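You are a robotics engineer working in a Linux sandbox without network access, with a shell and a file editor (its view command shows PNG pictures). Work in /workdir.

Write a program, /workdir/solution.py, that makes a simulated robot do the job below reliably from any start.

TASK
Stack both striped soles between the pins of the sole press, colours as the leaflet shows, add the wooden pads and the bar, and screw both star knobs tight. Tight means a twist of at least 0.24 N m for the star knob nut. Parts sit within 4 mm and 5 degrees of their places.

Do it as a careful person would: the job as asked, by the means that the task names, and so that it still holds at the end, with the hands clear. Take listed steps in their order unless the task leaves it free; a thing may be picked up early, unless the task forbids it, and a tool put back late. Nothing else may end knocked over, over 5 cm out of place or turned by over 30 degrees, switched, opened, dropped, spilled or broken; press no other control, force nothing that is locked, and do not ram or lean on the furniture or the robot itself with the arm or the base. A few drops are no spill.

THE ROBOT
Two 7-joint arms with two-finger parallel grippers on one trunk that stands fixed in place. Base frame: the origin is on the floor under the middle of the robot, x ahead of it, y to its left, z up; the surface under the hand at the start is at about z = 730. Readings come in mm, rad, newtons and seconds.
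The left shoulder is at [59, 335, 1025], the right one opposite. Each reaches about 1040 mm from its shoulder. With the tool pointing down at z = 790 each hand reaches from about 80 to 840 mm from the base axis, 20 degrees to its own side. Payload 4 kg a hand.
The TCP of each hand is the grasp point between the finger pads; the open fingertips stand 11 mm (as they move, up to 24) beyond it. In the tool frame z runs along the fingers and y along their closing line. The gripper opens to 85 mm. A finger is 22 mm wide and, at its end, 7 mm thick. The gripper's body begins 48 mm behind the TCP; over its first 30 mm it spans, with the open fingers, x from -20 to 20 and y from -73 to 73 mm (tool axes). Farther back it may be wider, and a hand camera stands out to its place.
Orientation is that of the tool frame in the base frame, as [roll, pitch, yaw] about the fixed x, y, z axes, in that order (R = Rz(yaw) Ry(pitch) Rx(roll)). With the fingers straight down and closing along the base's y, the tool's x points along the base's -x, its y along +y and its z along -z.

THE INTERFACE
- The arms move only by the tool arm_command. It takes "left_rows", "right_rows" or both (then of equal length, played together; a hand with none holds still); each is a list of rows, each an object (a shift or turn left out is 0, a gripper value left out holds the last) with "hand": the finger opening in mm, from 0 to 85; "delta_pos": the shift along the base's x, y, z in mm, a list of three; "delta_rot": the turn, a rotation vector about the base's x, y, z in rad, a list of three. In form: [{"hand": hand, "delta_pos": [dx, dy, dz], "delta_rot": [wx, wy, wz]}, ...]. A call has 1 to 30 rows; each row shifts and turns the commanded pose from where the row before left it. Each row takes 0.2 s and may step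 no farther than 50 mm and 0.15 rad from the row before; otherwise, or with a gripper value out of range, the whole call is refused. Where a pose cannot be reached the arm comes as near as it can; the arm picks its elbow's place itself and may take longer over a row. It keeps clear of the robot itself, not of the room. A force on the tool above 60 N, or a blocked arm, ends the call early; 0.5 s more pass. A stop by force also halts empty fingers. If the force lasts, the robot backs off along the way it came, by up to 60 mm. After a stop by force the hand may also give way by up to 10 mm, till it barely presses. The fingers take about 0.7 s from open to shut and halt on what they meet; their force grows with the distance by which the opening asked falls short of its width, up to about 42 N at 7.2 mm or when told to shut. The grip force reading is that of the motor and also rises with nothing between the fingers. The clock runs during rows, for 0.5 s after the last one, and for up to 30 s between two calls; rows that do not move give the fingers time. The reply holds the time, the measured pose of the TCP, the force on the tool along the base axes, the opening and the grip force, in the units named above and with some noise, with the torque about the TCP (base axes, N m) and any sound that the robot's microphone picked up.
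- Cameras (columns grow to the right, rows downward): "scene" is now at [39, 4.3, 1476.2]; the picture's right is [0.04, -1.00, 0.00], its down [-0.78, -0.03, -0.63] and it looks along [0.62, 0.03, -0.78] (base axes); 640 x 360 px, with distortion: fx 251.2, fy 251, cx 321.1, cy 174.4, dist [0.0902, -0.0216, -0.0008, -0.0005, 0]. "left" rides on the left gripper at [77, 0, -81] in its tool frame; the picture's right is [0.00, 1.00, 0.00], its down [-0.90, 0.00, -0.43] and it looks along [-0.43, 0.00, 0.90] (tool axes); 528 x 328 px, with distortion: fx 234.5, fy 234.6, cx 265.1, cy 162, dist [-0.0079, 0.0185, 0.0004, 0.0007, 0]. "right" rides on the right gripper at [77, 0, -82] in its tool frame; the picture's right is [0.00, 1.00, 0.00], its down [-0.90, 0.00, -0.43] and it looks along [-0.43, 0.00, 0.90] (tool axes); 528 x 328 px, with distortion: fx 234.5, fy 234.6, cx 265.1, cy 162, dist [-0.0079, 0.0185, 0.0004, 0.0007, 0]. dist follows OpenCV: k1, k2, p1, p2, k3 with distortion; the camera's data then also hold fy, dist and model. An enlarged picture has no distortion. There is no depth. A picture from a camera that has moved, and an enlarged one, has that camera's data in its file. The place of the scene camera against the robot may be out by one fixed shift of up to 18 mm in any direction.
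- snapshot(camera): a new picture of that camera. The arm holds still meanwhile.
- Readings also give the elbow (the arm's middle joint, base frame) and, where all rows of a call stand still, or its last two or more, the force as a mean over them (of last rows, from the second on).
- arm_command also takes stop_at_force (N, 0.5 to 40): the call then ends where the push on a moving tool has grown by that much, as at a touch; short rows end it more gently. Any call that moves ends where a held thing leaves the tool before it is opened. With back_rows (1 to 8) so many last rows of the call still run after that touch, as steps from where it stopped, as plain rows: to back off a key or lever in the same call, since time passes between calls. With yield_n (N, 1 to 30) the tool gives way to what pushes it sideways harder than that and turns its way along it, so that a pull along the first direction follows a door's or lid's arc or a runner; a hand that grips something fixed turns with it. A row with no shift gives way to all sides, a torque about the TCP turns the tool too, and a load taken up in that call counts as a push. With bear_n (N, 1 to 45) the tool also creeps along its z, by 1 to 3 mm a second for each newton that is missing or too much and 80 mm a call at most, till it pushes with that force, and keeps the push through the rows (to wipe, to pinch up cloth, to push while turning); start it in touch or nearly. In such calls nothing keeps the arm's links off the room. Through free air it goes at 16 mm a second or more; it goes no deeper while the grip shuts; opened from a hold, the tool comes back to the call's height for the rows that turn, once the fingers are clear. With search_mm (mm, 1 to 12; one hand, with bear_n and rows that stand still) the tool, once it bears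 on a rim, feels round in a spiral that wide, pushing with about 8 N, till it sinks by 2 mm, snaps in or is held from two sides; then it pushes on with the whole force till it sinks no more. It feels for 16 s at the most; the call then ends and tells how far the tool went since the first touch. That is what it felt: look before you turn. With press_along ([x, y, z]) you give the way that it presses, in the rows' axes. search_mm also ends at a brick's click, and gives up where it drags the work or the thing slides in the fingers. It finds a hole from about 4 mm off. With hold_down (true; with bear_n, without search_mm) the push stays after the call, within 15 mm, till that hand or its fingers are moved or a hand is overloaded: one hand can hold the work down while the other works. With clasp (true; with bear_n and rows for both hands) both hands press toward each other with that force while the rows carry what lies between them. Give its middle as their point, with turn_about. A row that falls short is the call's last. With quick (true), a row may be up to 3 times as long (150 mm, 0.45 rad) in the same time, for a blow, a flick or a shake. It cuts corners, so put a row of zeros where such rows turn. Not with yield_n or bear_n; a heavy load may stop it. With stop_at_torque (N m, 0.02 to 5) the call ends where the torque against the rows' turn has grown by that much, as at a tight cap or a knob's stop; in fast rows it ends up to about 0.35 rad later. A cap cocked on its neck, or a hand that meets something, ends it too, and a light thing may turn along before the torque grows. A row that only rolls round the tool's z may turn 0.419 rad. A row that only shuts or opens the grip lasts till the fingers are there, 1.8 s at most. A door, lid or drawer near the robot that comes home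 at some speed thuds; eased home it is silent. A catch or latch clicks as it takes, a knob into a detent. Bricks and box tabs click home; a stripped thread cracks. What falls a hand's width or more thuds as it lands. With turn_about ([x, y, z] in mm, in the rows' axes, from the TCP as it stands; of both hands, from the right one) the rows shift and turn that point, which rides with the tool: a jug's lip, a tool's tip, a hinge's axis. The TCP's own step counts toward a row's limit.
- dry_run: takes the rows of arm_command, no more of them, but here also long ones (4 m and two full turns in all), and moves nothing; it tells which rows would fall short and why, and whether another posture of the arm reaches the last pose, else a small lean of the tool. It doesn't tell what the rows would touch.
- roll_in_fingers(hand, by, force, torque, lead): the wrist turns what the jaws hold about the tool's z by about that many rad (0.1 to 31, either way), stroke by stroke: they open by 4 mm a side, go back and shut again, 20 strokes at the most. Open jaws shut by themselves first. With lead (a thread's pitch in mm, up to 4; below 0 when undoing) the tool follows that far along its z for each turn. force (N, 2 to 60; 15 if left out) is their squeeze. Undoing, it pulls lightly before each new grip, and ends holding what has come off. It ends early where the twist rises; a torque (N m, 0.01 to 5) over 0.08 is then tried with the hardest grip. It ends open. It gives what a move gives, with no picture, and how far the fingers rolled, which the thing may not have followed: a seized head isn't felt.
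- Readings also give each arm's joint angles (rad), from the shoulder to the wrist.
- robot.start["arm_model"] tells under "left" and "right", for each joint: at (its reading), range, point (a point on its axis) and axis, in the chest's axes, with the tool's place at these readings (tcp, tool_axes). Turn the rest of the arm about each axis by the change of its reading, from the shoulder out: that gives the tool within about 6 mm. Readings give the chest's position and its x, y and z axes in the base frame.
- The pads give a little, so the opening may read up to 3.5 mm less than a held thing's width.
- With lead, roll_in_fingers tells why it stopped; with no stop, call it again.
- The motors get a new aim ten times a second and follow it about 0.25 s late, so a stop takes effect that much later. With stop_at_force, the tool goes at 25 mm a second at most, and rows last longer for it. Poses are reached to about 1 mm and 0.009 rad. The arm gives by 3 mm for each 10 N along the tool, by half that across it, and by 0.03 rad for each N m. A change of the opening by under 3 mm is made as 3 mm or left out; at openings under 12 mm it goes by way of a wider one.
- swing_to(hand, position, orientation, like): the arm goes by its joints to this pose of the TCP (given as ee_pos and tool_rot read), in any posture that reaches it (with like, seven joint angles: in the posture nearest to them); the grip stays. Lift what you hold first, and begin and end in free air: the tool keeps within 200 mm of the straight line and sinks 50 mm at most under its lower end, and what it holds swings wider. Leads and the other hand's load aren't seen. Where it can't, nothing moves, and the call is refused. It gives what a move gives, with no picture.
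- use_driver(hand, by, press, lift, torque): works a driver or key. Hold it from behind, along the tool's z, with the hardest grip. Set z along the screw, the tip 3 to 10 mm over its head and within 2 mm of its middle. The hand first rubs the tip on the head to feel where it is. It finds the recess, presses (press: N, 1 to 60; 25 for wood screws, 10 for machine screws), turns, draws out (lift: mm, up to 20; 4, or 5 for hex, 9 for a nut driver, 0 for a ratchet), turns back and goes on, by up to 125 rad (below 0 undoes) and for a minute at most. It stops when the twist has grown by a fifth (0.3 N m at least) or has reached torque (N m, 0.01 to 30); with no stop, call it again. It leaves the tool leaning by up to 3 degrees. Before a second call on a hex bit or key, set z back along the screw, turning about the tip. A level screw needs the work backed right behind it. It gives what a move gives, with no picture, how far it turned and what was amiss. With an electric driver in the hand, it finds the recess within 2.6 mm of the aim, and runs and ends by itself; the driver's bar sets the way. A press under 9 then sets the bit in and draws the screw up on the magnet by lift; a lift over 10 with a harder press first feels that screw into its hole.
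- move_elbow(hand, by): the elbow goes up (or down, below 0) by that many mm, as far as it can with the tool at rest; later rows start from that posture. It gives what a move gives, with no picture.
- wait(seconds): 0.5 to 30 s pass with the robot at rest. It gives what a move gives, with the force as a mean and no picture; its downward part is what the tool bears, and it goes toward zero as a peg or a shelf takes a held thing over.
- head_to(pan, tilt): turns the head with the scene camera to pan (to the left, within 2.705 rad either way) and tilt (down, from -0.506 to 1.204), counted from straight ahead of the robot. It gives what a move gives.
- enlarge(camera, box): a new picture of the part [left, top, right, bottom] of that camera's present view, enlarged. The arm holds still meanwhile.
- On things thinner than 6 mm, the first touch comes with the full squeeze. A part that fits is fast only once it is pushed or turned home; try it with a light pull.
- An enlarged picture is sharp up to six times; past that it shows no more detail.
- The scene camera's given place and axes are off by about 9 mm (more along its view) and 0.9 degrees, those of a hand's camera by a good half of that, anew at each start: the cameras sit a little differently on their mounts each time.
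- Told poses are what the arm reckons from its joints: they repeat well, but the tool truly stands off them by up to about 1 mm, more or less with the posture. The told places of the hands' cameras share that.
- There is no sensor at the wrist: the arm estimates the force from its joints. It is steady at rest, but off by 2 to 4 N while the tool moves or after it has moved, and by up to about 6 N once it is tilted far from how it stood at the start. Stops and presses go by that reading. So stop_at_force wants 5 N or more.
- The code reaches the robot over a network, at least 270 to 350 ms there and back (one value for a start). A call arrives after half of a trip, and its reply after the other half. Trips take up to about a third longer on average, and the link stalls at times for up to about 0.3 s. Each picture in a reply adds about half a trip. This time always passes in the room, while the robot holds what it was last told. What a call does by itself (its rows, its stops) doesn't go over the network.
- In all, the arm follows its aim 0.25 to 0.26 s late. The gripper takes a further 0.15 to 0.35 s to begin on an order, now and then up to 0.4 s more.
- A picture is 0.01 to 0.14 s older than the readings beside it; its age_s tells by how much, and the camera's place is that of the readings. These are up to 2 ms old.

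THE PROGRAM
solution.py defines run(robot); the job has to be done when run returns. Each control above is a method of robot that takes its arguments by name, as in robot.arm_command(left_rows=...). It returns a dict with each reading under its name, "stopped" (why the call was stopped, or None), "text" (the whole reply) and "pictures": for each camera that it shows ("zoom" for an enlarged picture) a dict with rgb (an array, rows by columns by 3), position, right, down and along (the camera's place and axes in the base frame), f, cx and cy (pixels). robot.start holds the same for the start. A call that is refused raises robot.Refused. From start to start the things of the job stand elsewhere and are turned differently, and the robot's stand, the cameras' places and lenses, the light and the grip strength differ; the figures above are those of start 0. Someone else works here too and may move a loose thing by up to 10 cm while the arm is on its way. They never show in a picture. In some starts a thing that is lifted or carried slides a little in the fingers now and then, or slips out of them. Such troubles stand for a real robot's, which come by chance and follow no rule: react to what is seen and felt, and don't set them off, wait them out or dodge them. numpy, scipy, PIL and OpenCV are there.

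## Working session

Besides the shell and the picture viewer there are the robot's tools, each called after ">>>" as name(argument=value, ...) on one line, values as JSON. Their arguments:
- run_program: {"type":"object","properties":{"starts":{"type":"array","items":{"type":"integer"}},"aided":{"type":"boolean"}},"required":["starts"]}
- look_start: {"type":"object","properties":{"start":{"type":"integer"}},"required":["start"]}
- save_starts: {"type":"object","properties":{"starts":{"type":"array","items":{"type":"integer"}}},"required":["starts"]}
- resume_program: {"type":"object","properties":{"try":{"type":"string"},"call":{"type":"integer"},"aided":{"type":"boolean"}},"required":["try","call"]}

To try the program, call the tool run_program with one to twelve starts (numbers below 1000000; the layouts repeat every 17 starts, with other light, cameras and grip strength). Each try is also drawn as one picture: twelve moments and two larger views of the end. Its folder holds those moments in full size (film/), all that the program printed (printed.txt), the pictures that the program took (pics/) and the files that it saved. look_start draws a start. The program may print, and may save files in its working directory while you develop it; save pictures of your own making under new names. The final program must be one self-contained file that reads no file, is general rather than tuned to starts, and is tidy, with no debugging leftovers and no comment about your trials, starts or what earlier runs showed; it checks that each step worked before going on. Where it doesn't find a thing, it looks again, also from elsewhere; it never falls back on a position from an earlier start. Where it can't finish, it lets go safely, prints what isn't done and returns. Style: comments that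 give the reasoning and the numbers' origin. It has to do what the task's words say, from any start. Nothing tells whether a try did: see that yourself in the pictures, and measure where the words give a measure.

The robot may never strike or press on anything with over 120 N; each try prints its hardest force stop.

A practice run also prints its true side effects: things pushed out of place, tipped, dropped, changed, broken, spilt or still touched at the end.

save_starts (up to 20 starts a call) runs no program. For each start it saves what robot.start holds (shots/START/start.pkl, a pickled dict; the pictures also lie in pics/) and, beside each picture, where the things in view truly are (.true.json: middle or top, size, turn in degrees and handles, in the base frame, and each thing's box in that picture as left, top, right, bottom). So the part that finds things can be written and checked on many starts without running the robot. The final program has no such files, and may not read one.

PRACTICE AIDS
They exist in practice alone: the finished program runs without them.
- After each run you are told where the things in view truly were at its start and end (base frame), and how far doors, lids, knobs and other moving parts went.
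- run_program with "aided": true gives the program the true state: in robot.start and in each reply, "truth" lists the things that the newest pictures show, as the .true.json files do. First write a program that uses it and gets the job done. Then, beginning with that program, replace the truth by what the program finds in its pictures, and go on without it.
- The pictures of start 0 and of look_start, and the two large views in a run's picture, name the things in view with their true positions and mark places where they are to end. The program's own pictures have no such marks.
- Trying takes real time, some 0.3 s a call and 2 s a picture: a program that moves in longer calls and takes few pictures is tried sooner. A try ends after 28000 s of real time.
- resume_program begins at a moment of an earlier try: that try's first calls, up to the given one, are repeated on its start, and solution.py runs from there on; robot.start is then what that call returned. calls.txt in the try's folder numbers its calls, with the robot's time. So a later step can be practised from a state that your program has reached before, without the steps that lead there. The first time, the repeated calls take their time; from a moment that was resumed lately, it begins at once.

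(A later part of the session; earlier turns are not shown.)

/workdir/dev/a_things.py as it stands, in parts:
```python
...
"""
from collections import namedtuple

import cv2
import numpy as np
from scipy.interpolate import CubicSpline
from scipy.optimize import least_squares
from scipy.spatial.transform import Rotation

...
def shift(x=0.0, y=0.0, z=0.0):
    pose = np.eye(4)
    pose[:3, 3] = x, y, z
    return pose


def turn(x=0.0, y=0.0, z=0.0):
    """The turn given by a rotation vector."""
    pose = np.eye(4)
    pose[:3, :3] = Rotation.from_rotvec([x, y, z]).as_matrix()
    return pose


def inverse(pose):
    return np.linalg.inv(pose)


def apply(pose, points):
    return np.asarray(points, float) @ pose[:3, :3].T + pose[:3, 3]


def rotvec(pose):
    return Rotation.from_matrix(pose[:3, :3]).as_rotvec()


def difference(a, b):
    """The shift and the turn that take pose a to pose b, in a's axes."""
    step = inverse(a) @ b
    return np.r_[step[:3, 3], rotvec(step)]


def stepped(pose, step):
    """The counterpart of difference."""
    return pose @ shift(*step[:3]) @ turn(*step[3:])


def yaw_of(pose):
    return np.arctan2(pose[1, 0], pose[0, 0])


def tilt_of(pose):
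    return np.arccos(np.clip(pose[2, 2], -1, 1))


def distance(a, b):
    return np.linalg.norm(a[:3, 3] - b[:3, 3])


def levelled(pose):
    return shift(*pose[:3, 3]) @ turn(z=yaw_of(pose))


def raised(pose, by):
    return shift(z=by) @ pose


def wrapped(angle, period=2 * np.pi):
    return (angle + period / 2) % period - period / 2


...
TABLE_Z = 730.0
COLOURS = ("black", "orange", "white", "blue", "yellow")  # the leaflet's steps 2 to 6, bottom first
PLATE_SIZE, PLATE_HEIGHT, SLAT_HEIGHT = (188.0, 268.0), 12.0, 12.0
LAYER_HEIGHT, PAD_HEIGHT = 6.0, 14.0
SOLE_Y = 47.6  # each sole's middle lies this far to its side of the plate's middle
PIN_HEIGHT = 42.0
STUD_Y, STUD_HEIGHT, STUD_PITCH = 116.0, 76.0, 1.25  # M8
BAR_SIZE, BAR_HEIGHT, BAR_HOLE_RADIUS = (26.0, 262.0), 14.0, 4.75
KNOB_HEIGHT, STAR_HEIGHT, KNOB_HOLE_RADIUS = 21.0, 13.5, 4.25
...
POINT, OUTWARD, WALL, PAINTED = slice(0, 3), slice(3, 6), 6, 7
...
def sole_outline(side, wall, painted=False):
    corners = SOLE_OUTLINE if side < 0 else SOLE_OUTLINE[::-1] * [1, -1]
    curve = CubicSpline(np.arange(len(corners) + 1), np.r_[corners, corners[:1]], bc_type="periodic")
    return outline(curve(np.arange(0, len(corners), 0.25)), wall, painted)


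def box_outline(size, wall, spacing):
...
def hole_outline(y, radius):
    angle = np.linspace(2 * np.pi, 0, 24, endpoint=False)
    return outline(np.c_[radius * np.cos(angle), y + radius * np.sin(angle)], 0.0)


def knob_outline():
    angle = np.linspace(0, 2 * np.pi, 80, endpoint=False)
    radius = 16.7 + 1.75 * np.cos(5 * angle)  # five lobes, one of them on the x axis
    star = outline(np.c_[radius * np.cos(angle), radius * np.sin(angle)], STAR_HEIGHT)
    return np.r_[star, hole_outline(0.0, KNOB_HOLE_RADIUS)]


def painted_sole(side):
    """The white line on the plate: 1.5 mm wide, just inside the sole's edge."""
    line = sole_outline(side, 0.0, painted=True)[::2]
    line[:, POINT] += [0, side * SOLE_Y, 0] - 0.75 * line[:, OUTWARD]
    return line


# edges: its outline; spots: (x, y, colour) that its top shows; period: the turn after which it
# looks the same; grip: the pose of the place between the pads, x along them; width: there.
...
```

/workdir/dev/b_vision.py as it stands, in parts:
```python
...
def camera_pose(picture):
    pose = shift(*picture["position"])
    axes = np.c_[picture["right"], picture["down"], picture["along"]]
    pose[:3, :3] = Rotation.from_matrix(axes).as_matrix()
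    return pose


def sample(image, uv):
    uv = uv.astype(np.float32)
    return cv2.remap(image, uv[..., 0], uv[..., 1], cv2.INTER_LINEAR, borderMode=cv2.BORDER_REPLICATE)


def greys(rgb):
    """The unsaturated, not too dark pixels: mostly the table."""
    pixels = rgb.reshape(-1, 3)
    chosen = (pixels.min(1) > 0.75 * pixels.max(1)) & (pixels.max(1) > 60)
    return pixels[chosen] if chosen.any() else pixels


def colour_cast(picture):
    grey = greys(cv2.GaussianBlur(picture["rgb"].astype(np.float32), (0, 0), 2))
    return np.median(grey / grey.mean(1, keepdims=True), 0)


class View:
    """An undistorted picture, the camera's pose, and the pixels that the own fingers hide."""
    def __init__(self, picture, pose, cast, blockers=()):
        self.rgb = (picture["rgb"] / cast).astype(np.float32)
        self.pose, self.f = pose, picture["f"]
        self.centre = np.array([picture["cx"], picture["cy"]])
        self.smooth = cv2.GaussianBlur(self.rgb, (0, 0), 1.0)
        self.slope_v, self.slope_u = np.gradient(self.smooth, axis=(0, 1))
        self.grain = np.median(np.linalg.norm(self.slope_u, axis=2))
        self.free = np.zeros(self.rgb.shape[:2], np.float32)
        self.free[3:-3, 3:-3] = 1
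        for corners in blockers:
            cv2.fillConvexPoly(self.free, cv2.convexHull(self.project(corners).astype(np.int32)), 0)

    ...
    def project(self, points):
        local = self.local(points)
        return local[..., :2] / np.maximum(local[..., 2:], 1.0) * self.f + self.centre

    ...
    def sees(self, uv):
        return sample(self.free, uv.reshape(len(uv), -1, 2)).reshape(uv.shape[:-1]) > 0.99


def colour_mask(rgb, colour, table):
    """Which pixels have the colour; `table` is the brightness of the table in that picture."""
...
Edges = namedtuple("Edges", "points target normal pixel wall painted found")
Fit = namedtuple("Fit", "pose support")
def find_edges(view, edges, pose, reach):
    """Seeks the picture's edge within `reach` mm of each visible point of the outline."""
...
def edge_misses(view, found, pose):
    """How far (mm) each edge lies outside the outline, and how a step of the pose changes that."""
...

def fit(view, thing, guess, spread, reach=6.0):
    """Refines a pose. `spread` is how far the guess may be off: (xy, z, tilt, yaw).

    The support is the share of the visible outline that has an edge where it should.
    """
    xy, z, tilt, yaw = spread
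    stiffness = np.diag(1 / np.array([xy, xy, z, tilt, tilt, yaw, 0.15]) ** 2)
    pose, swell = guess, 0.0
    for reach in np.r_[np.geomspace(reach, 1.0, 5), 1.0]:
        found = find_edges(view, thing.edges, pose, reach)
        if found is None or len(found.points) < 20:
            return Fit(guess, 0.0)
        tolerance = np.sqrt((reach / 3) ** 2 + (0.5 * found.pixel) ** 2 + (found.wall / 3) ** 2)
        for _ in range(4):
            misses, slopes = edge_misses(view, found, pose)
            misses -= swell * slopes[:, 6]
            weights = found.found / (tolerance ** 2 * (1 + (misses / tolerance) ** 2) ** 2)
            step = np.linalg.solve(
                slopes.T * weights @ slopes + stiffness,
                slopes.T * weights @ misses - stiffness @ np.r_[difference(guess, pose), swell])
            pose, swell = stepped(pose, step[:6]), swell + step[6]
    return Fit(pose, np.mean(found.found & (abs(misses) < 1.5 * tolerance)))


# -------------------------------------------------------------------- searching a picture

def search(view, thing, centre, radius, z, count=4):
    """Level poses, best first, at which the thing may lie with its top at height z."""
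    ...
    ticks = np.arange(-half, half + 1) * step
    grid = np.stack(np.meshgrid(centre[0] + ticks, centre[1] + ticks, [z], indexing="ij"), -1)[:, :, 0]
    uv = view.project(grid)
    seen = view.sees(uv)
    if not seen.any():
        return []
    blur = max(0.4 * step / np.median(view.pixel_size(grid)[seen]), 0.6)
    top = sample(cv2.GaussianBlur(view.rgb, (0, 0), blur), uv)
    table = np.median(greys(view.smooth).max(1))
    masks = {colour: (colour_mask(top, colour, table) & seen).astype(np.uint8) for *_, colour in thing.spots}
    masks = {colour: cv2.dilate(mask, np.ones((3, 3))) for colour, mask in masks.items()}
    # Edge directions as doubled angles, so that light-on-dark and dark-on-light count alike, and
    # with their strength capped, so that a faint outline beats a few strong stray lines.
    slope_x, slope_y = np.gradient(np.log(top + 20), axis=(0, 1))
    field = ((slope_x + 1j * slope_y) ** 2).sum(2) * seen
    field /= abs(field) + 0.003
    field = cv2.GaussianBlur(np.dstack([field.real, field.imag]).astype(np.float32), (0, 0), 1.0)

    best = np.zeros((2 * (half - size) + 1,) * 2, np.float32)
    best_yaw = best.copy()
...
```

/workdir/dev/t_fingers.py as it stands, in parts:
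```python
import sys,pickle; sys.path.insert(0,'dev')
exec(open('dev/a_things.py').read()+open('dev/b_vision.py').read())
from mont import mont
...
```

View /workdir/tmp/all.png

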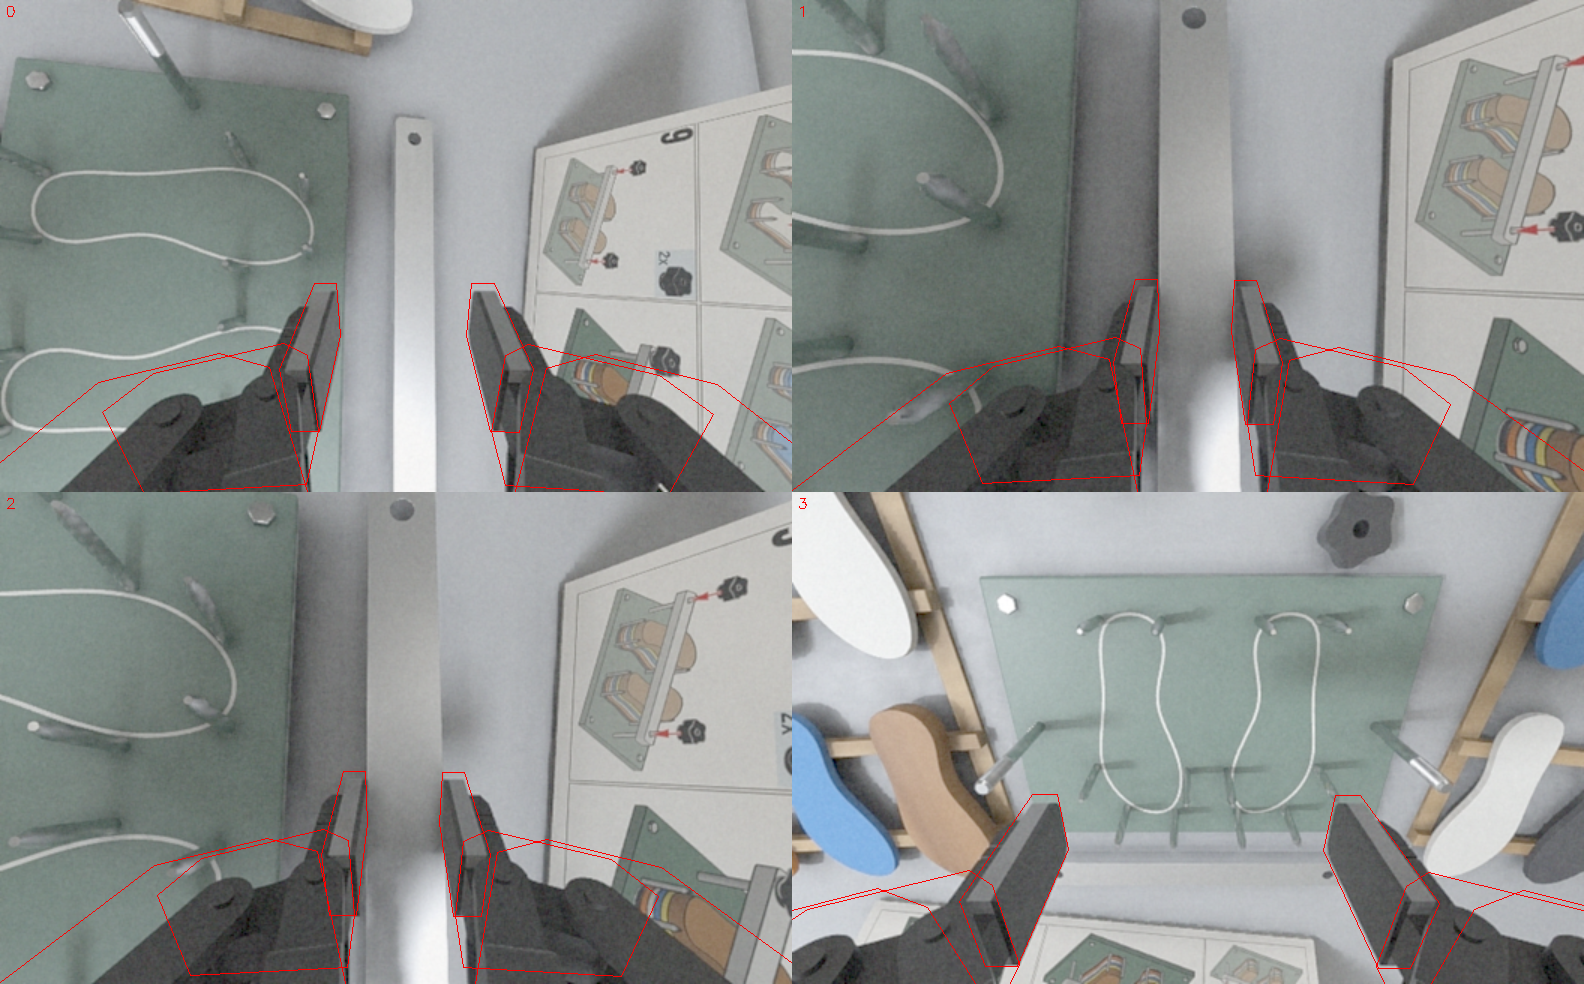

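```bash
cd /workdir && python - <<'E'
import re
a=open('dev/a_things.py').read()
a=a.replace("from collections import namedtuple\n","from collections import namedtuple\nfrom dataclasses import dataclass\nfrom itertools import combinations, product\n")
a=a.replace("from scipy.spatial.transform import Rotation","from scipy.spatial.distance import cdist\nfrom scipy.spatial.transform import Rotation")
a=a.replace("PIN_HEIGHT = 42.0\n","PIN_HEIGHT, PIN_RADIUS = 42.0, 3.0\nRIGHT_PINS = ((-70.5, -67.1), (-70.0, -29.4), (32.9, -80.3), (36.7, -14.5), (69.1, -60.8), (72.5, -23.6))\n")
a=a.replace("STUD_Y, STUD_HEIGHT, STUD_PITCH = 116.0, 76.0, 1.25  # M8","STUD_Y, STUD_HEIGHT, STUD_RADIUS, STUD_PITCH = 116.0, 76.0, 4.0, 1.25  # M8")
i=a.index("# edges: its outline; spots")
a=a[:i]+'''# place: the pose of the fingertips' middle, x along the pads; width: the thing's, between them;
# leans, rolls: the turns of the hand that it allows, about the closing line and across it;
# offsets: the shifts along x that it allows.
Handle = namedtuple("Handle", "place width leans rolls offsets", defaults=((0.0,), (0.0,)))
# edges: its outline; spots: (x, y, colour) on its top; period: the turn after which it looks alike.
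Thing = namedtuple("Thing", "name edges spots height period handle", defaults=(None,))


def sole_part(side, colour):
    height = PAD_HEIGHT if colour == "wood" else LAYER_HEIGHT
    name = ("left " if side > 0 else "right ") + ("pad" if colour == "wood" else colour + " layer")
    # At the waist, both edges are parallel over the 22 mm of a finger, so the grip cannot twist it,
    # and there are no pins. The tips stay a fifth above the bottom, clear of the layer beneath.
    waist = shift(-25.2, side * 3.6, -0.8 * height) @ turn(z=side * 0.085)
    spots = [(x, 0, colour) for x in (-55, -30, 0, 25, 50)]
    return Thing(name, sole_outline(side, height), spots, height, 2 * np.pi,
                 Handle(waist, 38.9, np.linspace(-0.42, 0.42, 13)))


PLATE_EDGES = box_outline(PLATE_SIZE, PLATE_HEIGHT, 5.0)
PRESS = Thing("press", np.r_[PLATE_EDGES, painted_sole(1), painted_sole(-1)],
              [(x, y, "green") for x in (-50, 50) for y in (-105, 0, 105)], PLATE_HEIGHT, 2 * np.pi)
# The bar lies behind the press, often beyond the reach of an upright hand.
BAR = Thing("bar", np.r_[box_outline(BAR_SIZE, BAR_HEIGHT, 3.0), hole_outline(STUD_Y, BAR_HOLE_RADIUS),
                         hole_outline(-STUD_Y, BAR_HOLE_RADIUS)],
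            [(0, STUD_Y, "hole"), (0, -STUD_Y, "hole"), (0, 0, "grey")], BAR_HEIGHT, np.pi,
            Handle(shift(z=1.5 - BAR_HEIGHT) @ turn(z=np.pi / 2), BAR_SIZE[0], np.linspace(-0.64, 0.64, 9),
                   np.linspace(-0.21, 0.21, 7), np.linspace(-36, 36, 7)))
# One pad meets the lobe on the x axis (18.5 mm out), the other the two lobes opposite (15.5 mm).
# The hand has to be upright, since it turns the knob about its own axis.
KNOB = Thing("knob", knob_outline(), [(x, y, "black") for x in (-7, 7) for y in (-7, 7)], KNOB_HEIGHT,
             2 * np.pi / 5, Handle(shift(1.5, 0, 1.5 - STAR_HEIGHT) @ turn(z=np.pi / 2), 34.0, (0.0,)))


def press_tops():
    """Points on the upper edges of the press itself: what a hand from above may hit."""
    posts = [(x, side * y, PIN_HEIGHT, PIN_RADIUS) for x, y in RIGHT_PINS for side in (1, -1)]
    posts += [(0, side * STUD_Y, STUD_HEIGHT, STUD_RADIUS) for side in (1, -1)]
    rims = [(x + radius * np.cos(angle), y + radius * np.sin(angle), z)
            for x, y, z, radius in posts for angle in np.arange(8) * np.pi / 4]
    return np.r_[PLATE_EDGES[:, POINT], rims]


'''
open('dev/a_things.py','w').write(a)

b=open('dev/b_vision.py').read()
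i=b.index("def fit(view, thing"); j=b.index("# -------------------------------------------------------------------- searching")
b=b[:i]+'''def shows_colour(view, thing, pose):
    """Whether most of the thing's top, as far as it is in view, has its colour."""
    spots = [spot for spot in thing.spots if spot[2] != "hole"]
    uv = view.project(apply(pose, [(x, y, 0) for x, y, _ in spots]))
    right = colour_mask(sample(view.smooth, uv[:, None]), spots[0][2], view.table)[:, 0]
    seen = view.sees(uv)
    return 2 * (right & seen).sum() >= seen.sum()


def fit(views, thing, guess, spread, reach=6.0):
    """Refines a pose. `spread` is how far the guess may be off: (xy, z, tilt, yaw).

    The support is the share of the visible outline that has an edge where it should.
    """
    xy, z, tilt, yaw = spread
    stiffness = np.diag(1 / np.array([xy, xy, z, tilt, tilt, yaw, 0.15]) ** 2)
    pose, swell = guess, 0.0
    for reach in np.r_[np.geomspace(reach, 1.0, 5), 1.0]:
        edges = [(view, found) for view in views if (found := find_edges(view, thing.edges, pose, reach))]
        if sum(len(found.points) for _, found in edges) < len(thing.edges) / 4:
            return Fit(guess, 0.0)
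        found = Edges(*map(np.concatenate, zip(*(found for _, found in edges))))
        tolerance = np.sqrt((reach / 3) ** 2 + (0.5 * found.pixel) ** 2 + (found.wall / 3) ** 2)
        for _ in range(4):
            misses, slopes = map(np.concatenate, zip(*(edge_misses(*each, pose) for each in edges)))
            misses -= swell * slopes[:, 6]
            weights = found.found / (tolerance ** 2 * (1 + (misses / tolerance) ** 2) ** 2)
            step = np.linalg.solve(
                slopes.T * weights @ slopes + stiffness,
                slopes.T * weights @ misses - stiffness @ np.r_[difference(guess, pose), swell])
            pose, swell = stepped(pose, step[:6]), swell + step[6]
    support = np.mean(found.found & (abs(misses) < 1.5 * tolerance))
    return Fit(pose, support * shows_colour(views[0], thing, pose))


'''+b[j:]
b=b.replace("        self.free = np.zeros","        self.table = np.median(greys(self.smooth).max(1))\n        self.free = np.zeros")
b=b.replace("    table = np.median(greys(view.smooth).max(1))\n    masks = {colour: (colour_mask(top, colour, table) & seen).astype(np.uint8) for *_, colour in thing.spots}\n    masks = {colour: cv2.dilate(mask, np.ones((3, 3))) for colour, mask in masks.items()}\n",
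"    masks = {colour: cv2.dilate((colour_mask(top, colour, view.table) & seen).astype(np.uint8), np.ones((3, 3)))\n             for *_, colour in thing.spots}\n")
b=b.replace("def sample(image, uv):",'''def enlarged(robot, camera, pose, points):
    """A new picture, as much enlarged as still shows the points to the camera at that pose."""
    lens = robot.start["pictures"][camera]
    size = np.array(lens["rgb"].shape[1::-1], float)
    local = apply(inverse(pose), points)
    uv = np.clip(local[:, :2] / np.maximum(local[:, 2:], 1.0) * lens["f"] + [lens["cx"], lens["cy"]], 0, size)
    half = size / 2 * max(*(np.ptp(uv, axis=0) / size), 1 / 6)  # past six times there is no more detail
    middle = np.clip((uv.min(0) + uv.max(0)) / 2, half, size - half)
    box = np.round(np.r_[middle - half, middle + half]).tolist()
    return robot.enlarge(camera=camera, box=box)["pictures"]["zoom"]


def around(thing, pose, margin):
    """The corners of a box round the thing."""
    x, y = np.abs(thing.edges[:, :2]).max(0) + margin
    return apply(pose, list(product((-x, x), (-y, y), (0, -thing.height))))


def sample(image, uv):''')
b=b.rstrip()+'''


# On a thing, 80 % and more of the outline has an edge; on shadows, slats or its mirror image, 55 %.
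GOOD_SUPPORT = 0.68
NOTHING = Fit(None, 0.0)


def best_of(fits):
    return max(fits, key=lambda found: found.support, default=NOTHING)


def seek(view, thing, centre, radius, heights, spread):
    """The best fit of the thing within the radius, with its top at about one of the heights."""
    best = NOTHING
    for z in heights:
        best = best_of([best] + [fit([view], thing, pose, spread)
                                 for pose in search(view, thing, centre, radius, z)])
        if best.support >= GOOD_SUPPORT:
            break
    return best


'''
open('dev/b_vision.py','w').write(b)
E
cat > dev/c_arm.py <<'E'
# ------------------------------------------------------------------------------------- arms

class Setback(Exception):
    """A step did not work; it can be begun anew after another look."""


DOWN = turn(x=np.pi)  # fingers down, the camera on the side of +x
SHOULDER = np.array([59.0, 335.0, 1025.0])
WRIST_BEHIND_TCP = 309.5  # from the arm model, as is the stretched arm's 735 mm to the wrist
WRIST_REACH = 724.0
WRIST_TURN = 2.8  # the last joint ends at 3.05
# Elbow up and the last joint near its middle; the left arm's joints count as the right one's mirrored.
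PARK_JOINTS = [-0.3, 0.0, -0.1, 1.9, 0.0, 1.2, 0.0]
HAND_CAMERA = np.array([77.0, 0.0, -82.0])
# A finger and its links as convex pieces, measured in the hand camera's pictures: the half width
# along x, and the profile as (outward from the pad's face, back from the tip).
FINGER = ((11, ((0, 0), (7.5, 0), (7.5, 38), (0, 38))),
          (8, ((7, 18), (12, 19), (15, 40), (0, 50))),
          (12, ((0, 42), (13, 38), (29, 44), (34, 50), (46, 90), (0, 90))),
          (20, ((0, 50), (15, 47), (15, 80), (-5, 80))))


def fingertip(gap):
    """How far the tips stand beyond the TCP: they swing on links, from 11 mm open to 24 mm shut."""
    return np.sqrt(57.15 ** 2 - (gap / 2 - 4.9) ** 2) - 32.4


def finger_pieces(gap):
    return [np.array([(x, side * (gap / 2 + out), fingertip(gap) - back)
                      for x in (-half_width, half_width) for out, back in profile])
            for side in (1, -1) for half_width, profile in FINGER]


def hand_points(gap):
    """Points all over the fingers and the camera (a 42 mm cube, askew), in the tool frame."""
    camera = HAND_CAMERA + np.array(list(product((-28, 28), repeat=3)))
    points = np.vstack([np.linspace(a, b, 12) for piece in finger_pieces(gap) + [camera]
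                        for a, b in combinations(piece, 2)])
    return points[np.unique(np.round(points / 6), axis=0, return_index=True)[1]]


def clearance(points, tops):
    """How close the points get, on their way down, to whatever stands under the tops."""
    tops = tops[np.linalg.norm(tops[:, :2] - points[:, :2].mean(0), axis=1) < 150]
    points = points[points[:, 2] < tops[:, 2].max(initial=0) + 10]
    over = np.maximum(points[:, [2]] - tops[:, 2], 0)
    return np.hypot(cdist(points[:, :2], tops[:, :2]), over).min(initial=np.inf)


class Arm:
    """One arm with its camera, and where the press stands as this arm reckons."""

    def __init__(self, robot, side):
        self.robot, self.side, self.name = robot, side, "left" if side > 0 else "right"
        self.shoulder = SHOULDER * [1, side, 1]
        self.reading = robot.start
        self.pose = self.told_pose()
        picture = robot.start["pictures"][self.name]
        self.cast = colour_cast(picture)
        self.mount = self.told_mount = inverse(self.pose) @ camera_pose(picture)
        self.press = None
        self.parked = False

    def told_pose(self):
        pose = shift(*self.reading[self.name + "_ee_pos"])
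        pose[:3, :3] = Rotation.from_euler("xyz", self.reading[self.name + "_tool_rot"]).as_matrix()
        return pose

    @property
    def gap(self):
        return self.reading[self.name + "_finger_gap"]

    def to_wrist(self, pose):
        return apply(pose, [0, 0, -WRIST_BEHIND_TCP]) - self.shoulder

    def bearing(self, pose):
        x, y, _ = self.to_wrist(pose)
        return np.arctan2(y, x)

    def wrist_turn(self, pose):
        """About the last joint's angle: the hand's heading against that of the arm."""
        return wrapped(yaw_of(pose) - self.bearing(pose))

    def reaches(self, pose):
        return np.linalg.norm(self.to_wrist(pose)) < WRIST_REACH and abs(self.wrist_turn(pose)) < WRIST_TURN

    def rows_to(self, goal, step):
        """A straight way with gentle ends, turning the way round that the wrist allows."""
        start = self.pose
        yaw = self.wrist_turn(goal) + self.bearing(goal) - self.wrist_turn(start) - self.bearing(start)
        tilt = rotvec(turn(z=-yaw) @ goal @ inverse(start))
        length = max(distance(start, goal) / step, (abs(yaw) + np.linalg.norm(tilt)) / 0.14)
        count = int(length) + 3 if length > 1 else 1
        speeds = np.minimum(np.minimum(np.arange(count), np.arange(count)[::-1]) + 1, 3)
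        shares = np.r_[0, np.cumsum(speeds)] / speeds.sum()
        turns = [turn(z=share * yaw) @ turn(*share * tilt) for share in shares]
        return [{"delta_pos": (share * (goal - start)[:3, 3]).tolist(),
                 "delta_rot": rotvec(after @ before.T).tolist()}
                for share, before, after in zip(np.diff(shares), turns, turns[1:])]

    def command(self, rows, **options):
        """Returns why the rows were stopped, or None."""
        self.parked = False
        for first in range(0, len(rows), 30):
            self.reading = self.robot.arm_command(**{self.name + "_rows": rows[first:first + 30]}, **options)
            if self.reading["stopped"]:
                break
        self.pose = self.told_pose()
        return self.reading["stopped"]

    def move(self, goal, step=45.0, opening=None):
        """Through free air, with at most `step` mm in a row."""
        rows = self.rows_to(goal, step)
        if opening is not None:
            rows[0]["hand"] = opening
        stopped = self.command(rows)
        if stopped or distance(self.pose, goal) > 5:
            raise Setback(f"the {self.name} arm did not arrive ({stopped or 'out of reach'})")
        self.pose = goal

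    def feel(self, goal, force=8.0, step=3.0):
        """Slowly, stopping at a touch; returns how many mm were left to go then.

        The force reading is off by up to 4 N on the move, so 8 N is a touch for sure. The stop
        comes 0.25 s late, which at 3 mm a row adds about 12 N.
        """
        if self.command(self.rows_to(goal, step), stop_at_force=force):
            return distance(self.pose, goal)
        self.pose = goal
        return 0.0

    def grip(self, opening):
        self.command([{"hand": opening}])

    def rise(self, z):
        if self.pose[2, 3] < z:
            self.move(raised(self.pose, z - self.pose[2, 3]), step=20.0)

    def park(self):
        """Beside the work, where the arm hides nothing from the scene camera."""
        if self.parked:
            return
        goal = shift(320, self.side * 450, 980) @ turn(z=self.side * 0.4) @ DOWN
        self.rise(TABLE_Z + 130)
        joints = np.array(self.reading[self.name + "_joint angles"])
        if abs(joints - PARK_JOINTS)[[0, 2, 4]].max() > 1.3:  # a posture that rows would not undo
            self.swing(goal)
        self.move(goal)
        self.parked = True

    def swing(self, goal):
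        try:
            self.reading = self.robot.swing_to(
                hand=self.name, position=goal[:3, 3].tolist(), like=PARK_JOINTS,
                orientation=Rotation.from_matrix(goal[:3, :3]).as_euler("xyz").tolist())
            self.pose = self.told_pose()
        except self.robot.Refused:
            print(f"The {self.name} arm keeps its posture.")

    def look(self, points, blockers=()):
        picture = enlarged(self.robot, self.name, self.pose @ self.mount, points)
        # The camera's told place is steadier than the TCP's reading.
        self.pose = camera_pose(picture) @ inverse(self.told_mount)
        fingers = [apply(self.pose, piece) for piece in finger_pieces(self.gap)]
        return View(picture, self.pose @ self.mount, self.cast, fingers + list(blockers))

    def viewpoint(self, point, away, heading=0.0, sideways=0.0, inward=0.0):
        """A pose with the point in the picture's middle, leaning inward as far as the reach needs."""
        x, y, _ = point - self.shoulder
        for lean in np.arange(inward, 1.0, 0.05):
            facing = turn(z=np.arctan2(y, x)) @ turn(sideways, -lean, 0) @ turn(z=heading) @ DOWN
            # The fingers stand in the picture's lower half: aim a little below the point.
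            pose = shift(*point - apply(facing @ self.mount, [0, -0.12 * away, away])) @ facing
            if self.reaches(pose):
                return pose
        raise Setback(f"the {self.name} arm cannot look at {np.round(point)}")

    def calibrate(self, press):
        """Finds the camera's true mount and the press from views with the hand turned and tilted.

        The mount is off by up to 7 mm. That error turns with the hand, while the press stands
        still; the turns show it sideways, the tilts along the hand.
        """
        views = ((0, 0, 0), (1.5, 0, 0), (0.5, 0.5, 0), (-0.5, -0.5, 0), (-1.5, 0, 0), (0, 0, 0.6))
        told_mounts, sightings = [], []
        for heading, sideways, inward in views:
            self.move(self.viewpoint(press[:3, 3], 235, heading, sideways, inward), opening=85)
            told = self.told_pose()
            view = self.look(around(PRESS, press, 35))
            told_mounts.append(difference(self.told_mount, inverse(told) @ self.pose @ self.told_mount))
            found = seek(view, PRESS, press[:2, 3], 40, [press[2, 3]], (8, 8, 0.03, 0.05))
            if found.support >= PRESS_SUPPORT:
                press = levelled(found.pose)
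                sightings.append((view.pose @ inverse(self.mount) @ self.told_mount, inverse(view.pose) @ found.pose))
        if len(sightings) < len(views) - 1:
            raise Setback(f"the {self.name} camera does not make out the press")
        press[2, 3] = TABLE_Z + PLATE_HEIGHT

        def misfit(steps):
            # Weights: the scatter of one view, the mount's told error, and a level press on the table.
            errors = [difference(stepped(press, steps[6:]), stepped(camera, steps[:6]) @ seen)
                      / [0.3, 0.3, 0.5, 0.004, 0.004, 0.002] for camera, seen in sightings]
            return np.r_[np.ravel(errors), steps / [5, 5, 5, 0.01, 0.01, 0.01, 50, 50, 1, 0.002, 0.002, 1]]

        steps = least_squares(misfit, np.zeros(12), loss="soft_l1", x_scale=([1] * 3 + [0.005] * 3) * 2).x
        self.told_mount = stepped(self.told_mount, np.median(told_mounts, 0))
        self.mount, self.press = stepped(self.told_mount, steps[:6]), stepped(press, steps[6:])
        self.pose = self.told_pose()


E
sed -i 's/^GOOD_SUPPORT = 0.68/GOOD_SUPPORT = 0.68\nPRESS_SUPPORT = 0.55  # its pins and studs hide a part of its lines; a wrong fit has 35 %/' dev/b_vision.py
cat > dev/d_job.py <<'E'
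# -------------------------------------------------------------------------------- the job

TRAVEL_HEIGHT = STUD_HEIGHT + 18  # over the plate, for the fingertips and what they carry
ATTEMPTS = 8
# How far a guess may be off, as (xy, z, tilt, yaw): of a thing that lies somewhere, and in the hand.
LYING, HELD = (6.0, 6.0, 0.1, 0.1), (4.0, 3.0, 0.1, 0.05)


@dataclass(eq=False)
class Part:
    thing: Thing
    side: int  # the side of the press that it belongs to; 0 for the middle
    seat: np.ndarray  # its final pose in the press's frame
    entry: float  # the height over the plate at which it meets its pins or studs
    pose: np.ndarray = None  # where it was last seen
    done: bool = False


# hold: the tool's pose in the thing's frame; roll: what the pick adds; seat: in the arm's frame.
Grip = namedtuple("Grip", "arm hold roll seat")


def parts_in_order():
    parts, top = [], 0.0
    for colour in COLOURS + ("wood",):
        things = {side: sole_part(side, colour) for side in (1, -1)}
        top += things[1].height
        parts += [Part(thing, side, shift(0, side * SOLE_Y, top), PIN_HEIGHT) for side, thing in things.items()]
    parts.append(Part(BAR, 0, shift(z=top + BAR_HEIGHT), STUD_HEIGHT))
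    return parts + [Part(KNOB, side, shift(0, side * STUD_Y, top + BAR_HEIGHT + KNOB_HEIGHT), STUD_HEIGHT)
                    for side in (1, -1)]


def opening_for(thing):
    """6 mm to spare at each finger: enough for the aim, and it fits between the bar and the plate."""
    return thing.handle.width + 12


def alike(thing):
    """The turns about its own axis that leave the thing as it was."""
    return [turn(z=angle) for angle in np.arange(0, 2 * np.pi - 0.01, thing.period)]


def holds(thing):
    """Every way to hold the thing, as (cost, hold, roll); upright and in the middle costs nothing."""
    handle = thing.handle
    tip, open_tip = fingertip(handle.width), fingertip(opening_for(thing))
    for flip, lean, roll, offset in product((0, np.pi), handle.leans, handle.rolls, handle.offsets):
        # The lowest corner of the tips stays at the handle's depth, however the hand is tilted.
        lift = 11 * np.sin(abs(lean)) + max(
            (opening_for(thing) / 2 + 7.5) * np.sin(abs(roll)) - (tip - open_tip), 0)
        tips = handle.place @ turn(z=flip) @ shift(offset, 0, lift)
        hold = tips @ DOWN @ turn(y=lean) @ shift(z=-tip)
        yield 4 * abs(lean) + 25 * abs(roll) + abs(offset) / 20, hold, tips @ turn(x=roll) @ inverse(tips)


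class Job:
    def __init__(self, robot):
        self.robot = robot
        self.arms = [Arm(robot, side) for side in (1, -1)]
        self.parts = parts_in_order()
        self.scene_cast = colour_cast(robot.start["pictures"]["scene"])
        self.scene_camera = None  # in the press's frame
        self.press = None
        self.load = None  # the arm that holds something, and the tool's pose when it took it

    # ---- finding

    def park(self, but=None):
        for arm in self.arms:
            if arm is not but:
                arm.park()

    def scene(self, points, press, blockers=()):
        pose = press @ self.scene_camera
        return View(enlarged(self.robot, "scene", pose, points), pose, self.scene_cast, blockers)

    def find_press(self):
        """Finds the press with the scene camera, and then places all three cameras by it."""
        self.park()
        z = TABLE_Z + PLATE_HEIGHT
        for pan in (0.0, 0.4, -0.4):
            camera = camera_pose(self.robot.head_to(pan=pan, tilt=0.9)["pictures"]["scene"])
            area = apply(turn(z=pan), list(product((400, 820), (-300, 300), [z])))
            view = View(enlarged(self.robot, "scene", camera, area), camera, self.scene_cast)
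            found = seek(view, PRESS, area.mean(0), 250, [z], (8, 8, 0.015, 0.1))
            if found.support >= PRESS_SUPPORT:
                break
        else:
            raise Setback("the press is not in view")
        view = View(enlarged(self.robot, "scene", camera, around(PRESS, found.pose, 25)), camera, self.scene_cast)
        press = fit([view], PRESS, found.pose, (8, 15, 0.015, 0.05), reach=4).pose
        self.scene_camera = inverse(press) @ camera
        for arm in self.arms:
            arm.calibrate(shift(*found.pose[:2, 3], z) @ turn(z=yaw_of(press)))
            arm.park()
        self.press = self.arms[0].press

    def twins(self, part):
        """Boxes round the other knob, so that it is not taken for this one."""
        return [around(other.thing, other.pose, 0) for other in self.parts
                if other.thing is part.thing and other is not part and other.pose is not None]

    def survey(self, parts):
        """Looks for the parts with the scene camera: each on its own side first, then everywhere."""
        self.park()
        pictures = {}
        for part in parts:
            home = part.side if part.thing.handle.width == 38.9 else 0
            part.pose = None
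            for area in sorted((0, 1, -1), key=lambda area: abs(area - home)):
                centre = apply(self.press, [0, area * 320, 0])
                camera = self.press @ self.scene_camera
                if area not in pictures:
                    corners = centre + np.array(list(product((-290, 290), (-270, 270), [0])))
                    pictures[area] = enlarged(self.robot, "scene", camera, corners)
                view = View(pictures[area], camera, self.scene_cast, self.twins(part))
                z = TABLE_Z + part.thing.height + (SLAT_HEIGHT if area else 0)
                found = seek(view, part.thing, centre, 280, [z], (6.0, 4.0, 0.03, 0.1))
                if found.support >= GOOD_SUPPORT:
                    part.pose = found.pose
                    break

    def find(self, part):
        self.survey([part])
        if part.pose is None:
            raise Setback("it is not in view")

    def look_at(self, arm, part, radius):
        """Updates the pose of a part that lies under the hand, within the radius of where it was."""
        thing, guess = part.thing, part.pose
        view = arm.look(around(thing, guess, radius), self.twins(part))
        found = fit([view], thing, guess, LYING)
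        if found.support < 0.8:
            heights = [guess[2, 3], TABLE_Z + thing.height, TABLE_Z + SLAT_HEIGHT + thing.height]
            found = best_of([found, seek(view, thing, guess[:2, 3], radius, heights, LYING)])
        if found.support < GOOD_SUPPORT:
            part.pose = None
            raise Setback("it is not where it was")
        pose = min((found.pose @ same for same in alike(thing)),
                   key=lambda pose: np.linalg.norm(difference(guess, pose)[3:]))
        part.pose = fit([view], thing, pose, LYING, reach=2.5).pose
        return np.linalg.norm(around(thing, part.pose, 0) - around(thing, guess, 0), axis=1).max()

    # ---- picking

    def over(self, tool, z):
        """The tool's pose, raised so that what is at height z under it clears the studs."""
        return raised(tool, max(self.press[2, 3] + TRAVEL_HEIGHT - z, 15))

    def choose_grip(self, part):
        """The arm and the hold that reach both the part and its seat, with room for the fingers."""
        thing = part.thing
        tops = np.vstack([apply(self.press, press_tops())] + [
            apply(other.pose, other.thing.edges[::2, POINT])
            for other in self.parts if other is not part and other.pose is not None])
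        options = []
        for arm, (cost, hold, roll), same in product(self.arms, holds(thing), alike(thing)):
            pick = part.pose @ same @ roll @ hold
            for seat in (arm.press @ part.seat @ other for other in alike(thing)):
                ends = (self.over(pick, part.pose[2, 3] - thing.height),
                        self.over(seat @ same @ hold, seat[2, 3] - thing.height))
                if all(arm.reaches(end) for end in ends):
                    effort = (0.3 * sum(abs(arm.wrist_turn(end)) for end in ends)
                              + 1.0 * (arm.side == -part.side))
                    options.append((cost + effort, Grip(arm, same @ hold, same @ roll @ same.T, seat)))
        hand = hand_points(opening_for(thing))
        best, least = None, np.inf
        for cost, grip in sorted(options, key=lambda option: option[0]):
            if cost >= least:
                break
            room = min(clearance(apply(pose @ grip.hold, hand), tops) for pose in (part.pose @ grip.roll, grip.seat))
            cost += 0.5 * max(6 - room, 0) ** 2
            if cost < least:
                best, least = grip, cost
        if best is None:
            part.pose = None
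            raise Setback("it lies out of reach")
        return best

    def pick(self, part):
        thing = part.thing
        for _ in range(4):  # until a look from above confirms the pose that the grip was chosen for
            grip = self.choose_grip(part)
            arm = grip.arm
            self.park(but=arm)
            arm.move(self.over(part.pose @ grip.roll @ grip.hold, part.pose[2, 3] - thing.height),
                     opening=opening_for(thing))
            if self.look_at(arm, part, 110) < 15:
                break
        arm.move(raised(part.pose @ grip.roll @ grip.hold, thing.height + 45 * (thing is BAR) + 12), step=20)
        if self.look_at(arm, part, 25) > 8:
            raise Setback("it has moved")
        if arm.feel(part.pose @ grip.roll @ grip.hold) > 1.5:
            raise Setback("the fingers met something")
        arm.grip(0)
        self.load = arm, arm.pose
        self.check_held(arm, thing)
        arm.feel(raised(arm.pose, 12), force=20)
        arm.move(self.over(arm.pose, part.pose[2, 3] - thing.height + 12), step=20)
        self.check_held(arm, thing)
        return grip

    @staticmethod
    def check_held(arm, thing):
        if abs(arm.gap + 1 - thing.handle.width) > 4:  # the pads give a little
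            raise Setback(f"the fingers do not hold it (gap {arm.gap:.0f} mm)")

    # ---- placing

    def look_in_hand(self, arm, part, hold):
        """Returns the tool's pose in the held part's frame, which changes when the part slides."""
        thing = part.thing
        self.check_held(arm, thing)
        views = [arm.look(around(thing, arm.pose @ inverse(hold), 15))]
        guess = arm.pose @ inverse(hold)
        if thing is BAR:  # its ends are out of the hand camera's view
            views.append(self.scene(around(thing, guess, 30), arm.press))
        found = fit(views, thing, guess, HELD)
        if found.support < 0.8:
            tips = arm.pose @ shift(z=fingertip(arm.gap))
            slides = [tips @ shift(x, 0, z) @ turn(y=pitch) @ inverse(tips) @ guess
                      for x, z, pitch in product((-10, 0, 10), (0, 5), np.linspace(-0.3, 0.3, 5))]
            found = best_of([found] + [fit(views, thing, slid, HELD) for slid in slides])
        if found.support < GOOD_SUPPORT:
            raise Setback("it cannot be made out in the fingers")
        part.pose = fit(views, thing, found.pose, HELD, reach=2.5).pose
        return inverse(part.pose) @ arm.pose

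    @staticmethod
    def off_seat(part, seat):
        """How far the part's furthest point is from where it should be: sideways, and in height."""
        points = part.thing.edges[:, POINT]
        errors = apply(part.pose, points) - apply(seat, points)
        return np.linalg.norm(errors[:, :2], axis=1).max(), abs(errors[:, 2]).max()

    def line_up(self, part, grip):
        """Brings the held part to 5 mm over its pins or studs; returns how it is held."""
        arm, hold, seat = grip.arm, grip.hold, grip.seat
        bottom = seat[2, 3] - part.thing.height
        arm.move(self.over(seat @ hold, bottom), step=25)
        hover = raised(seat, arm.press[2, 3] + part.entry + 5 - bottom)
        for _ in range(5):
            hold = self.look_in_hand(arm, part, hold)
            aside, height = self.off_seat(part, hover)
            if aside < 0.7 and height < 2:
                break
            if aside > 3 or tilt_of(part.pose) > 0.05:  # set it right before it goes lower
                arm.move(self.over(seat @ hold, bottom), step=15)
            arm.feel(hover @ hold, step=5)
        return hold

    def place(self, part, grip):
        arm, seat = grip.arm, grip.seat
        hold = self.line_up(part, grip)
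        # If the fingertips reach below the part, they land first; it then drops that little.
        below = -part.thing.height - apply(hold, np.vstack(finger_pieces(arm.gap)))[:, 2].min()
        arm.feel(raised(seat, max(below + 0.5, 0)) @ hold)
        hold = self.look_in_hand(arm, part, hold)
        if self.off_seat(part, seat)[1] > 4:
            raise Setback("it does not go down")
        self.let_go(arm)
        self.check_seated(arm, part, seat)

    def let_go(self, arm):
        arm.grip(arm.gap + 11)
        self.load = None
        arm.feel(raised(arm.pose, 20), force=15, step=5)

    def check_seated(self, arm, part, seat):
        arm.move(self.over(arm.pose, seat[2, 3] - part.thing.height + 20), step=20)
        part.pose = seat
        self.look_at(arm, part, 25)
        aside, height = self.off_seat(part, seat)
        if aside > 3 or height > 3.5:
            raise Setback(f"it sits {aside:.0f} mm aside and {height:.0f} mm off in height")

    def screw(self, part, grip):
        raise NotImplementedError

    # ---- the whole

    def recover(self):
        """Puts back what a hand still holds, and takes both hands up."""
        if self.load:
            arm, taken_at = self.load
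            if arm.gap > 10:
                arm.feel(self.over(arm.pose, arm.pose[2, 3] - fingertip(arm.gap)), force=25, step=5)
                arm.move(raised(taken_at, arm.pose[2, 3] - taken_at[2, 3]), step=25)
                arm.feel(raised(taken_at, 1), step=4)
            self.let_go(arm)
        for arm in self.arms:
            arm.rise(self.press[2, 3] + TRAVEL_HEIGHT + 25)

    def add(self, part):
        for _ in range(ATTEMPTS):
            try:
                if part.pose is None:
                    self.find(part)
                grip = self.pick(part)
                (self.screw if part.thing is KNOB else self.place)(part, grip)
                part.done = True
                return
            except Setback as setback:
                print(f"{part.thing.name}: {setback}")
                self.recover()
        raise Setback(f"the {part.thing.name} could not be put in")

    def do(self):
        self.find_press()
        self.survey(self.parts)
        for part in self.parts:
            self.add(part)
        self.park()


def run(robot):
    job = Job(robot)
    try:
        job.do()
    except Setback as setback:
        print(f"Stopped: {setback}.")
    print("Not done:", ", ".join(part.thing.name for part in job.parts if not part.done) or "nothing")
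E
cat > dev/e_debug.py <<'E'


# ================= DEBUG =================
import pickle, time, traceback
np.set_printoptions(suppress=True, precision=1, linewidth=220)
DBG = dict(fits=[], n=0, truth=None, t=0, calls=0, overlay=0)
def pp(T): return 'None' if T is None else '%s %s' % (T[:3, 3], np.degrees(rotvec(T)).round(2).tolist())
class Spy:
    def __init__(s, robot): s._r = robot; s.start = robot.start; s.Refused = robot.Refused
    def __getattr__(s, name):
        f = getattr(s._r, name)
        def g(**kw):
            r = f(**kw); DBG['calls'] += 1
            if 't' in r: DBG['t'] = r['t']
            if r.get('truth') is not None and r.get('pictures'): DBG['truth'] = r['truth']
            if r.get('stopped'): print('   STOP call', DBG['calls'], name, r['stopped'])
            if name == 'roll_in_fingers': print('   ROLL', {k: v for k, v in kw.items()}, r['text'].split('\nt:')[0][:600], {k: r[k] for k in r if kw['hand'] in k and 'joint' not in k and 'elbow' not in k})
            return r
        return g
_fit = fit
def fit(views, thing, guess, spread, reach=6.0):
    f = _fit(views, thing, guess, spread, reach); DBG['fits'].append((views, thing, f)); return f
def overlay(views, thing, pose, tag):
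    for k, v in enumerate(views):
        im = cv2.resize(v.rgb.clip(0, 255).astype(np.uint8)[:, :, ::-1], None, fx=2, fy=2)
        im[cv2.resize(v.free, None, fx=2, fy=2) < .5] //= 2
        if pose is not None:
            for u in (v.project(apply(pose, thing.edges[:, :3])) * 2 + .5): cv2.circle(im, tuple(np.round(u * 16).astype(int).clip(-1e6, 1e6).astype(int).tolist()), 16, (0, 0, 255), -1, cv2.LINE_AA, 4)
        cv2.imwrite('o%03d_%s%s.jpg' % (DBG['calls'], tag, 'abc'[k] if k else ''), im)
def true_near(thing, pose):
    key = {'bar': 'bar', 'knob': 'knob', 'pad': 'pad'}.get(thing.name.split()[-1]) or thing.name.split()[1]
    c = [t for t in DBG['truth'] or [] if key in t['name']]
    if not c or pose is None: return ''
    mid = apply(pose, [0, 0, -thing.height / 2]); t = min(c, key=lambda t: np.linalg.norm(mid - t['centre']))
    return 'err %s true yaw %s tilt %s' % (mid - t['centre'], t.get('yaw'), t.get('tilt'))
def wrap(cls, name, after):
    f = getattr(cls, name)
    def g(self, *a, **k):
        DBG['fits'] = []; t = time.process_time()
        try: r = f(self, *a, **k)
        except Setback: after(self, a, None, time.process_time() - t, True); raise
        after(self, a, r, time.process_time() - t, False); return r
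    setattr(cls, name, g)
def after_look(tag):
    def a(self, args, r, cpu, failed):
        arm, part = args[:2]
        if not DBG['fits']: return
        views, thing, f = max(DBG['fits'], key=lambda x: x[2].support) if failed else DBG['fits'][-1]
        print('  [%d t%.0f] %s %s%s sup %.2f n%d' % (DBG['calls'], DBG['t'], tag, thing.name, ' FAILED' * failed, f.support, len(DBG['fits'])), pp(f.pose), true_near(thing, f.pose),
              ('| hold %s gap %.1f' % (pp(r @ DOWN), arm.gap) if tag == 'hand' and r is not None else ''), '| seat', difference(arm.press @ part.seat, f.pose)[:3])
        overlay(views, thing, f.pose, tag)
        if failed or f.support < 0.8:
            pickle.dump(dict(views=[(v.rgb.astype(np.float16), v.pose, v.f, v.centre, v.free > .5) for v in views], name=thing.name, fits=[x[2].pose for x in DBG['fits']], tool=arm.pose, gap=arm.gap), open('v%03d.pkl' % DBG['calls'], 'wb'))
    return a
wrap(Job, 'look_at', after_look('look')); wrap(Job, 'look_in_hand', after_look('hand'))
def after_cal(self, a, r, cpu, failed):
    print('CAL', self.name, 'mount err', difference(self.told_mount, self.mount) * [1, 1, 1, 1e3, 1e3, 1e3], 'press', pp(self.press), 'cpu %.1f' % cpu, self.reading[self.name + '_joint angles'])
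    by = {}
    for v, th, f in DBG['fits']: by.setdefault(id(v[0]), []).append((v, f))
    for l in by.values():
        v, f = max(l, key=lambda x: x[1].support)
        print('    sup', [round(float(x[1].support), 2) for x in l], '' if failed else difference(self.press, v[0].pose @ inverse(self.told_mount) @ self.mount @ inverse(v[0].pose) @ f.pose) * [1, 1, 1, 1e3, 1e3, 1e3])
wrap(Arm, 'calibrate', after_cal)
def after_survey(self, a, r, cpu, failed):
    print('SURVEY cpu %.1f' % cpu)
    for p in a[0]:
        fs = sorted([round(float(f.support), 2) for v, th, f in DBG['fits'] if th is p.thing], reverse=True)
        print('   ', p.thing.name, pp(p.pose), fs[:6])
wrap(Job, 'survey', after_survey)
def after_grip(self, a, g, cpu, failed):
    if g: print('GRIP', a[0].thing.name, g.arm.name, 'hold', pp(g.hold @ DOWN), 'roll', np.degrees(rotvec(g.roll)), 'cpu %.1f' % cpu, g.arm.reading[g.arm.name + '_joint angles'])
wrap(Job, 'choose_grip', after_grip)
def save_state(job, name):
    pickle.dump(dict(arms=[{k: v for k, v in a.__dict__.items() if k not in ('robot', 'reading')} for a in job.arms], parts=[(p.pose, p.done) for p in job.parts],
                     job={k: v for k, v in job.__dict__.items() if k not in ('robot', 'arms', 'parts', 'load')}, pics=job.robot.start['pictures']), open(name, 'wb'))
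_add = Job.add
def add(self, part):
    if part.done: return
    print('== %s at call %d t %.0f' % (part.thing.name, DBG['calls'], DBG['t'])); save_state(self, 's%03d.pkl' % DBG['calls']); _add(self, part)
Job.add = add
_run = run
def run(robot):
    spy = Spy(robot)
    try:
        if RESUME:
            s = pickle.load(open(RESUME, 'rb')); spy.start = dict(robot.start, pictures=s['pics']); DBG['calls'] = int(RESUME[-7:-4])
            def resumed(job):
                job.__dict__.update(s['job'])
                for a, d in zip(job.arms, s['arms']): a.__dict__.update(d)
                for p, (pose, done) in zip(job.parts, s['parts']): p.pose, p.done = pose, done
                Job.survey, survey = (lambda j, p: setattr(Job, 'survey', survey)), Job.survey
            Job.find_press = resumed
        _run(spy)
    except Exception: print(traceback.format_exc())
    print('END calls', DBG['calls'], 't', DBG['t'], 'cpu', time.process_time())
E
cat > dev/build.sh <<'E'
#!/bin/bash
# build.sh [final | path of state pickle to resume from]
cd /workdir
cat dev/a_things.py dev/b_vision.py dev/c_arm.py dev/d_job.py > solution.py
if [ "$1" != final ]; then cat dev/e_debug.py >> solution.py; [ -f dev/f_extra.py ] && cat dev/f_extra.py >> solution.py; if [ -n "$1" ]; then echo "RESUME = '/workdir/$1'" >> solution.py; else echo "RESUME = None" >> solution.py; fi; fi
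python -m pyflakes solution.py 2>/dev/null; python -c "exec(open('solution.py').read())"
E
chmod +x dev/build.sh; dev/build.sh; cat runs/003_start0/calls.txt | head -20; grep -n "head_to" -r runs/*/printed.txt | head
```

```text
1 0.2 s enlarge
2 0.6 s enlarge
3 1.1 s enlarge
4 1.6 s enlarge
5 4.5 s arm_command
6 7.3 s arm_command
7 7.7 s enlarge
8 9.1 s wait
```

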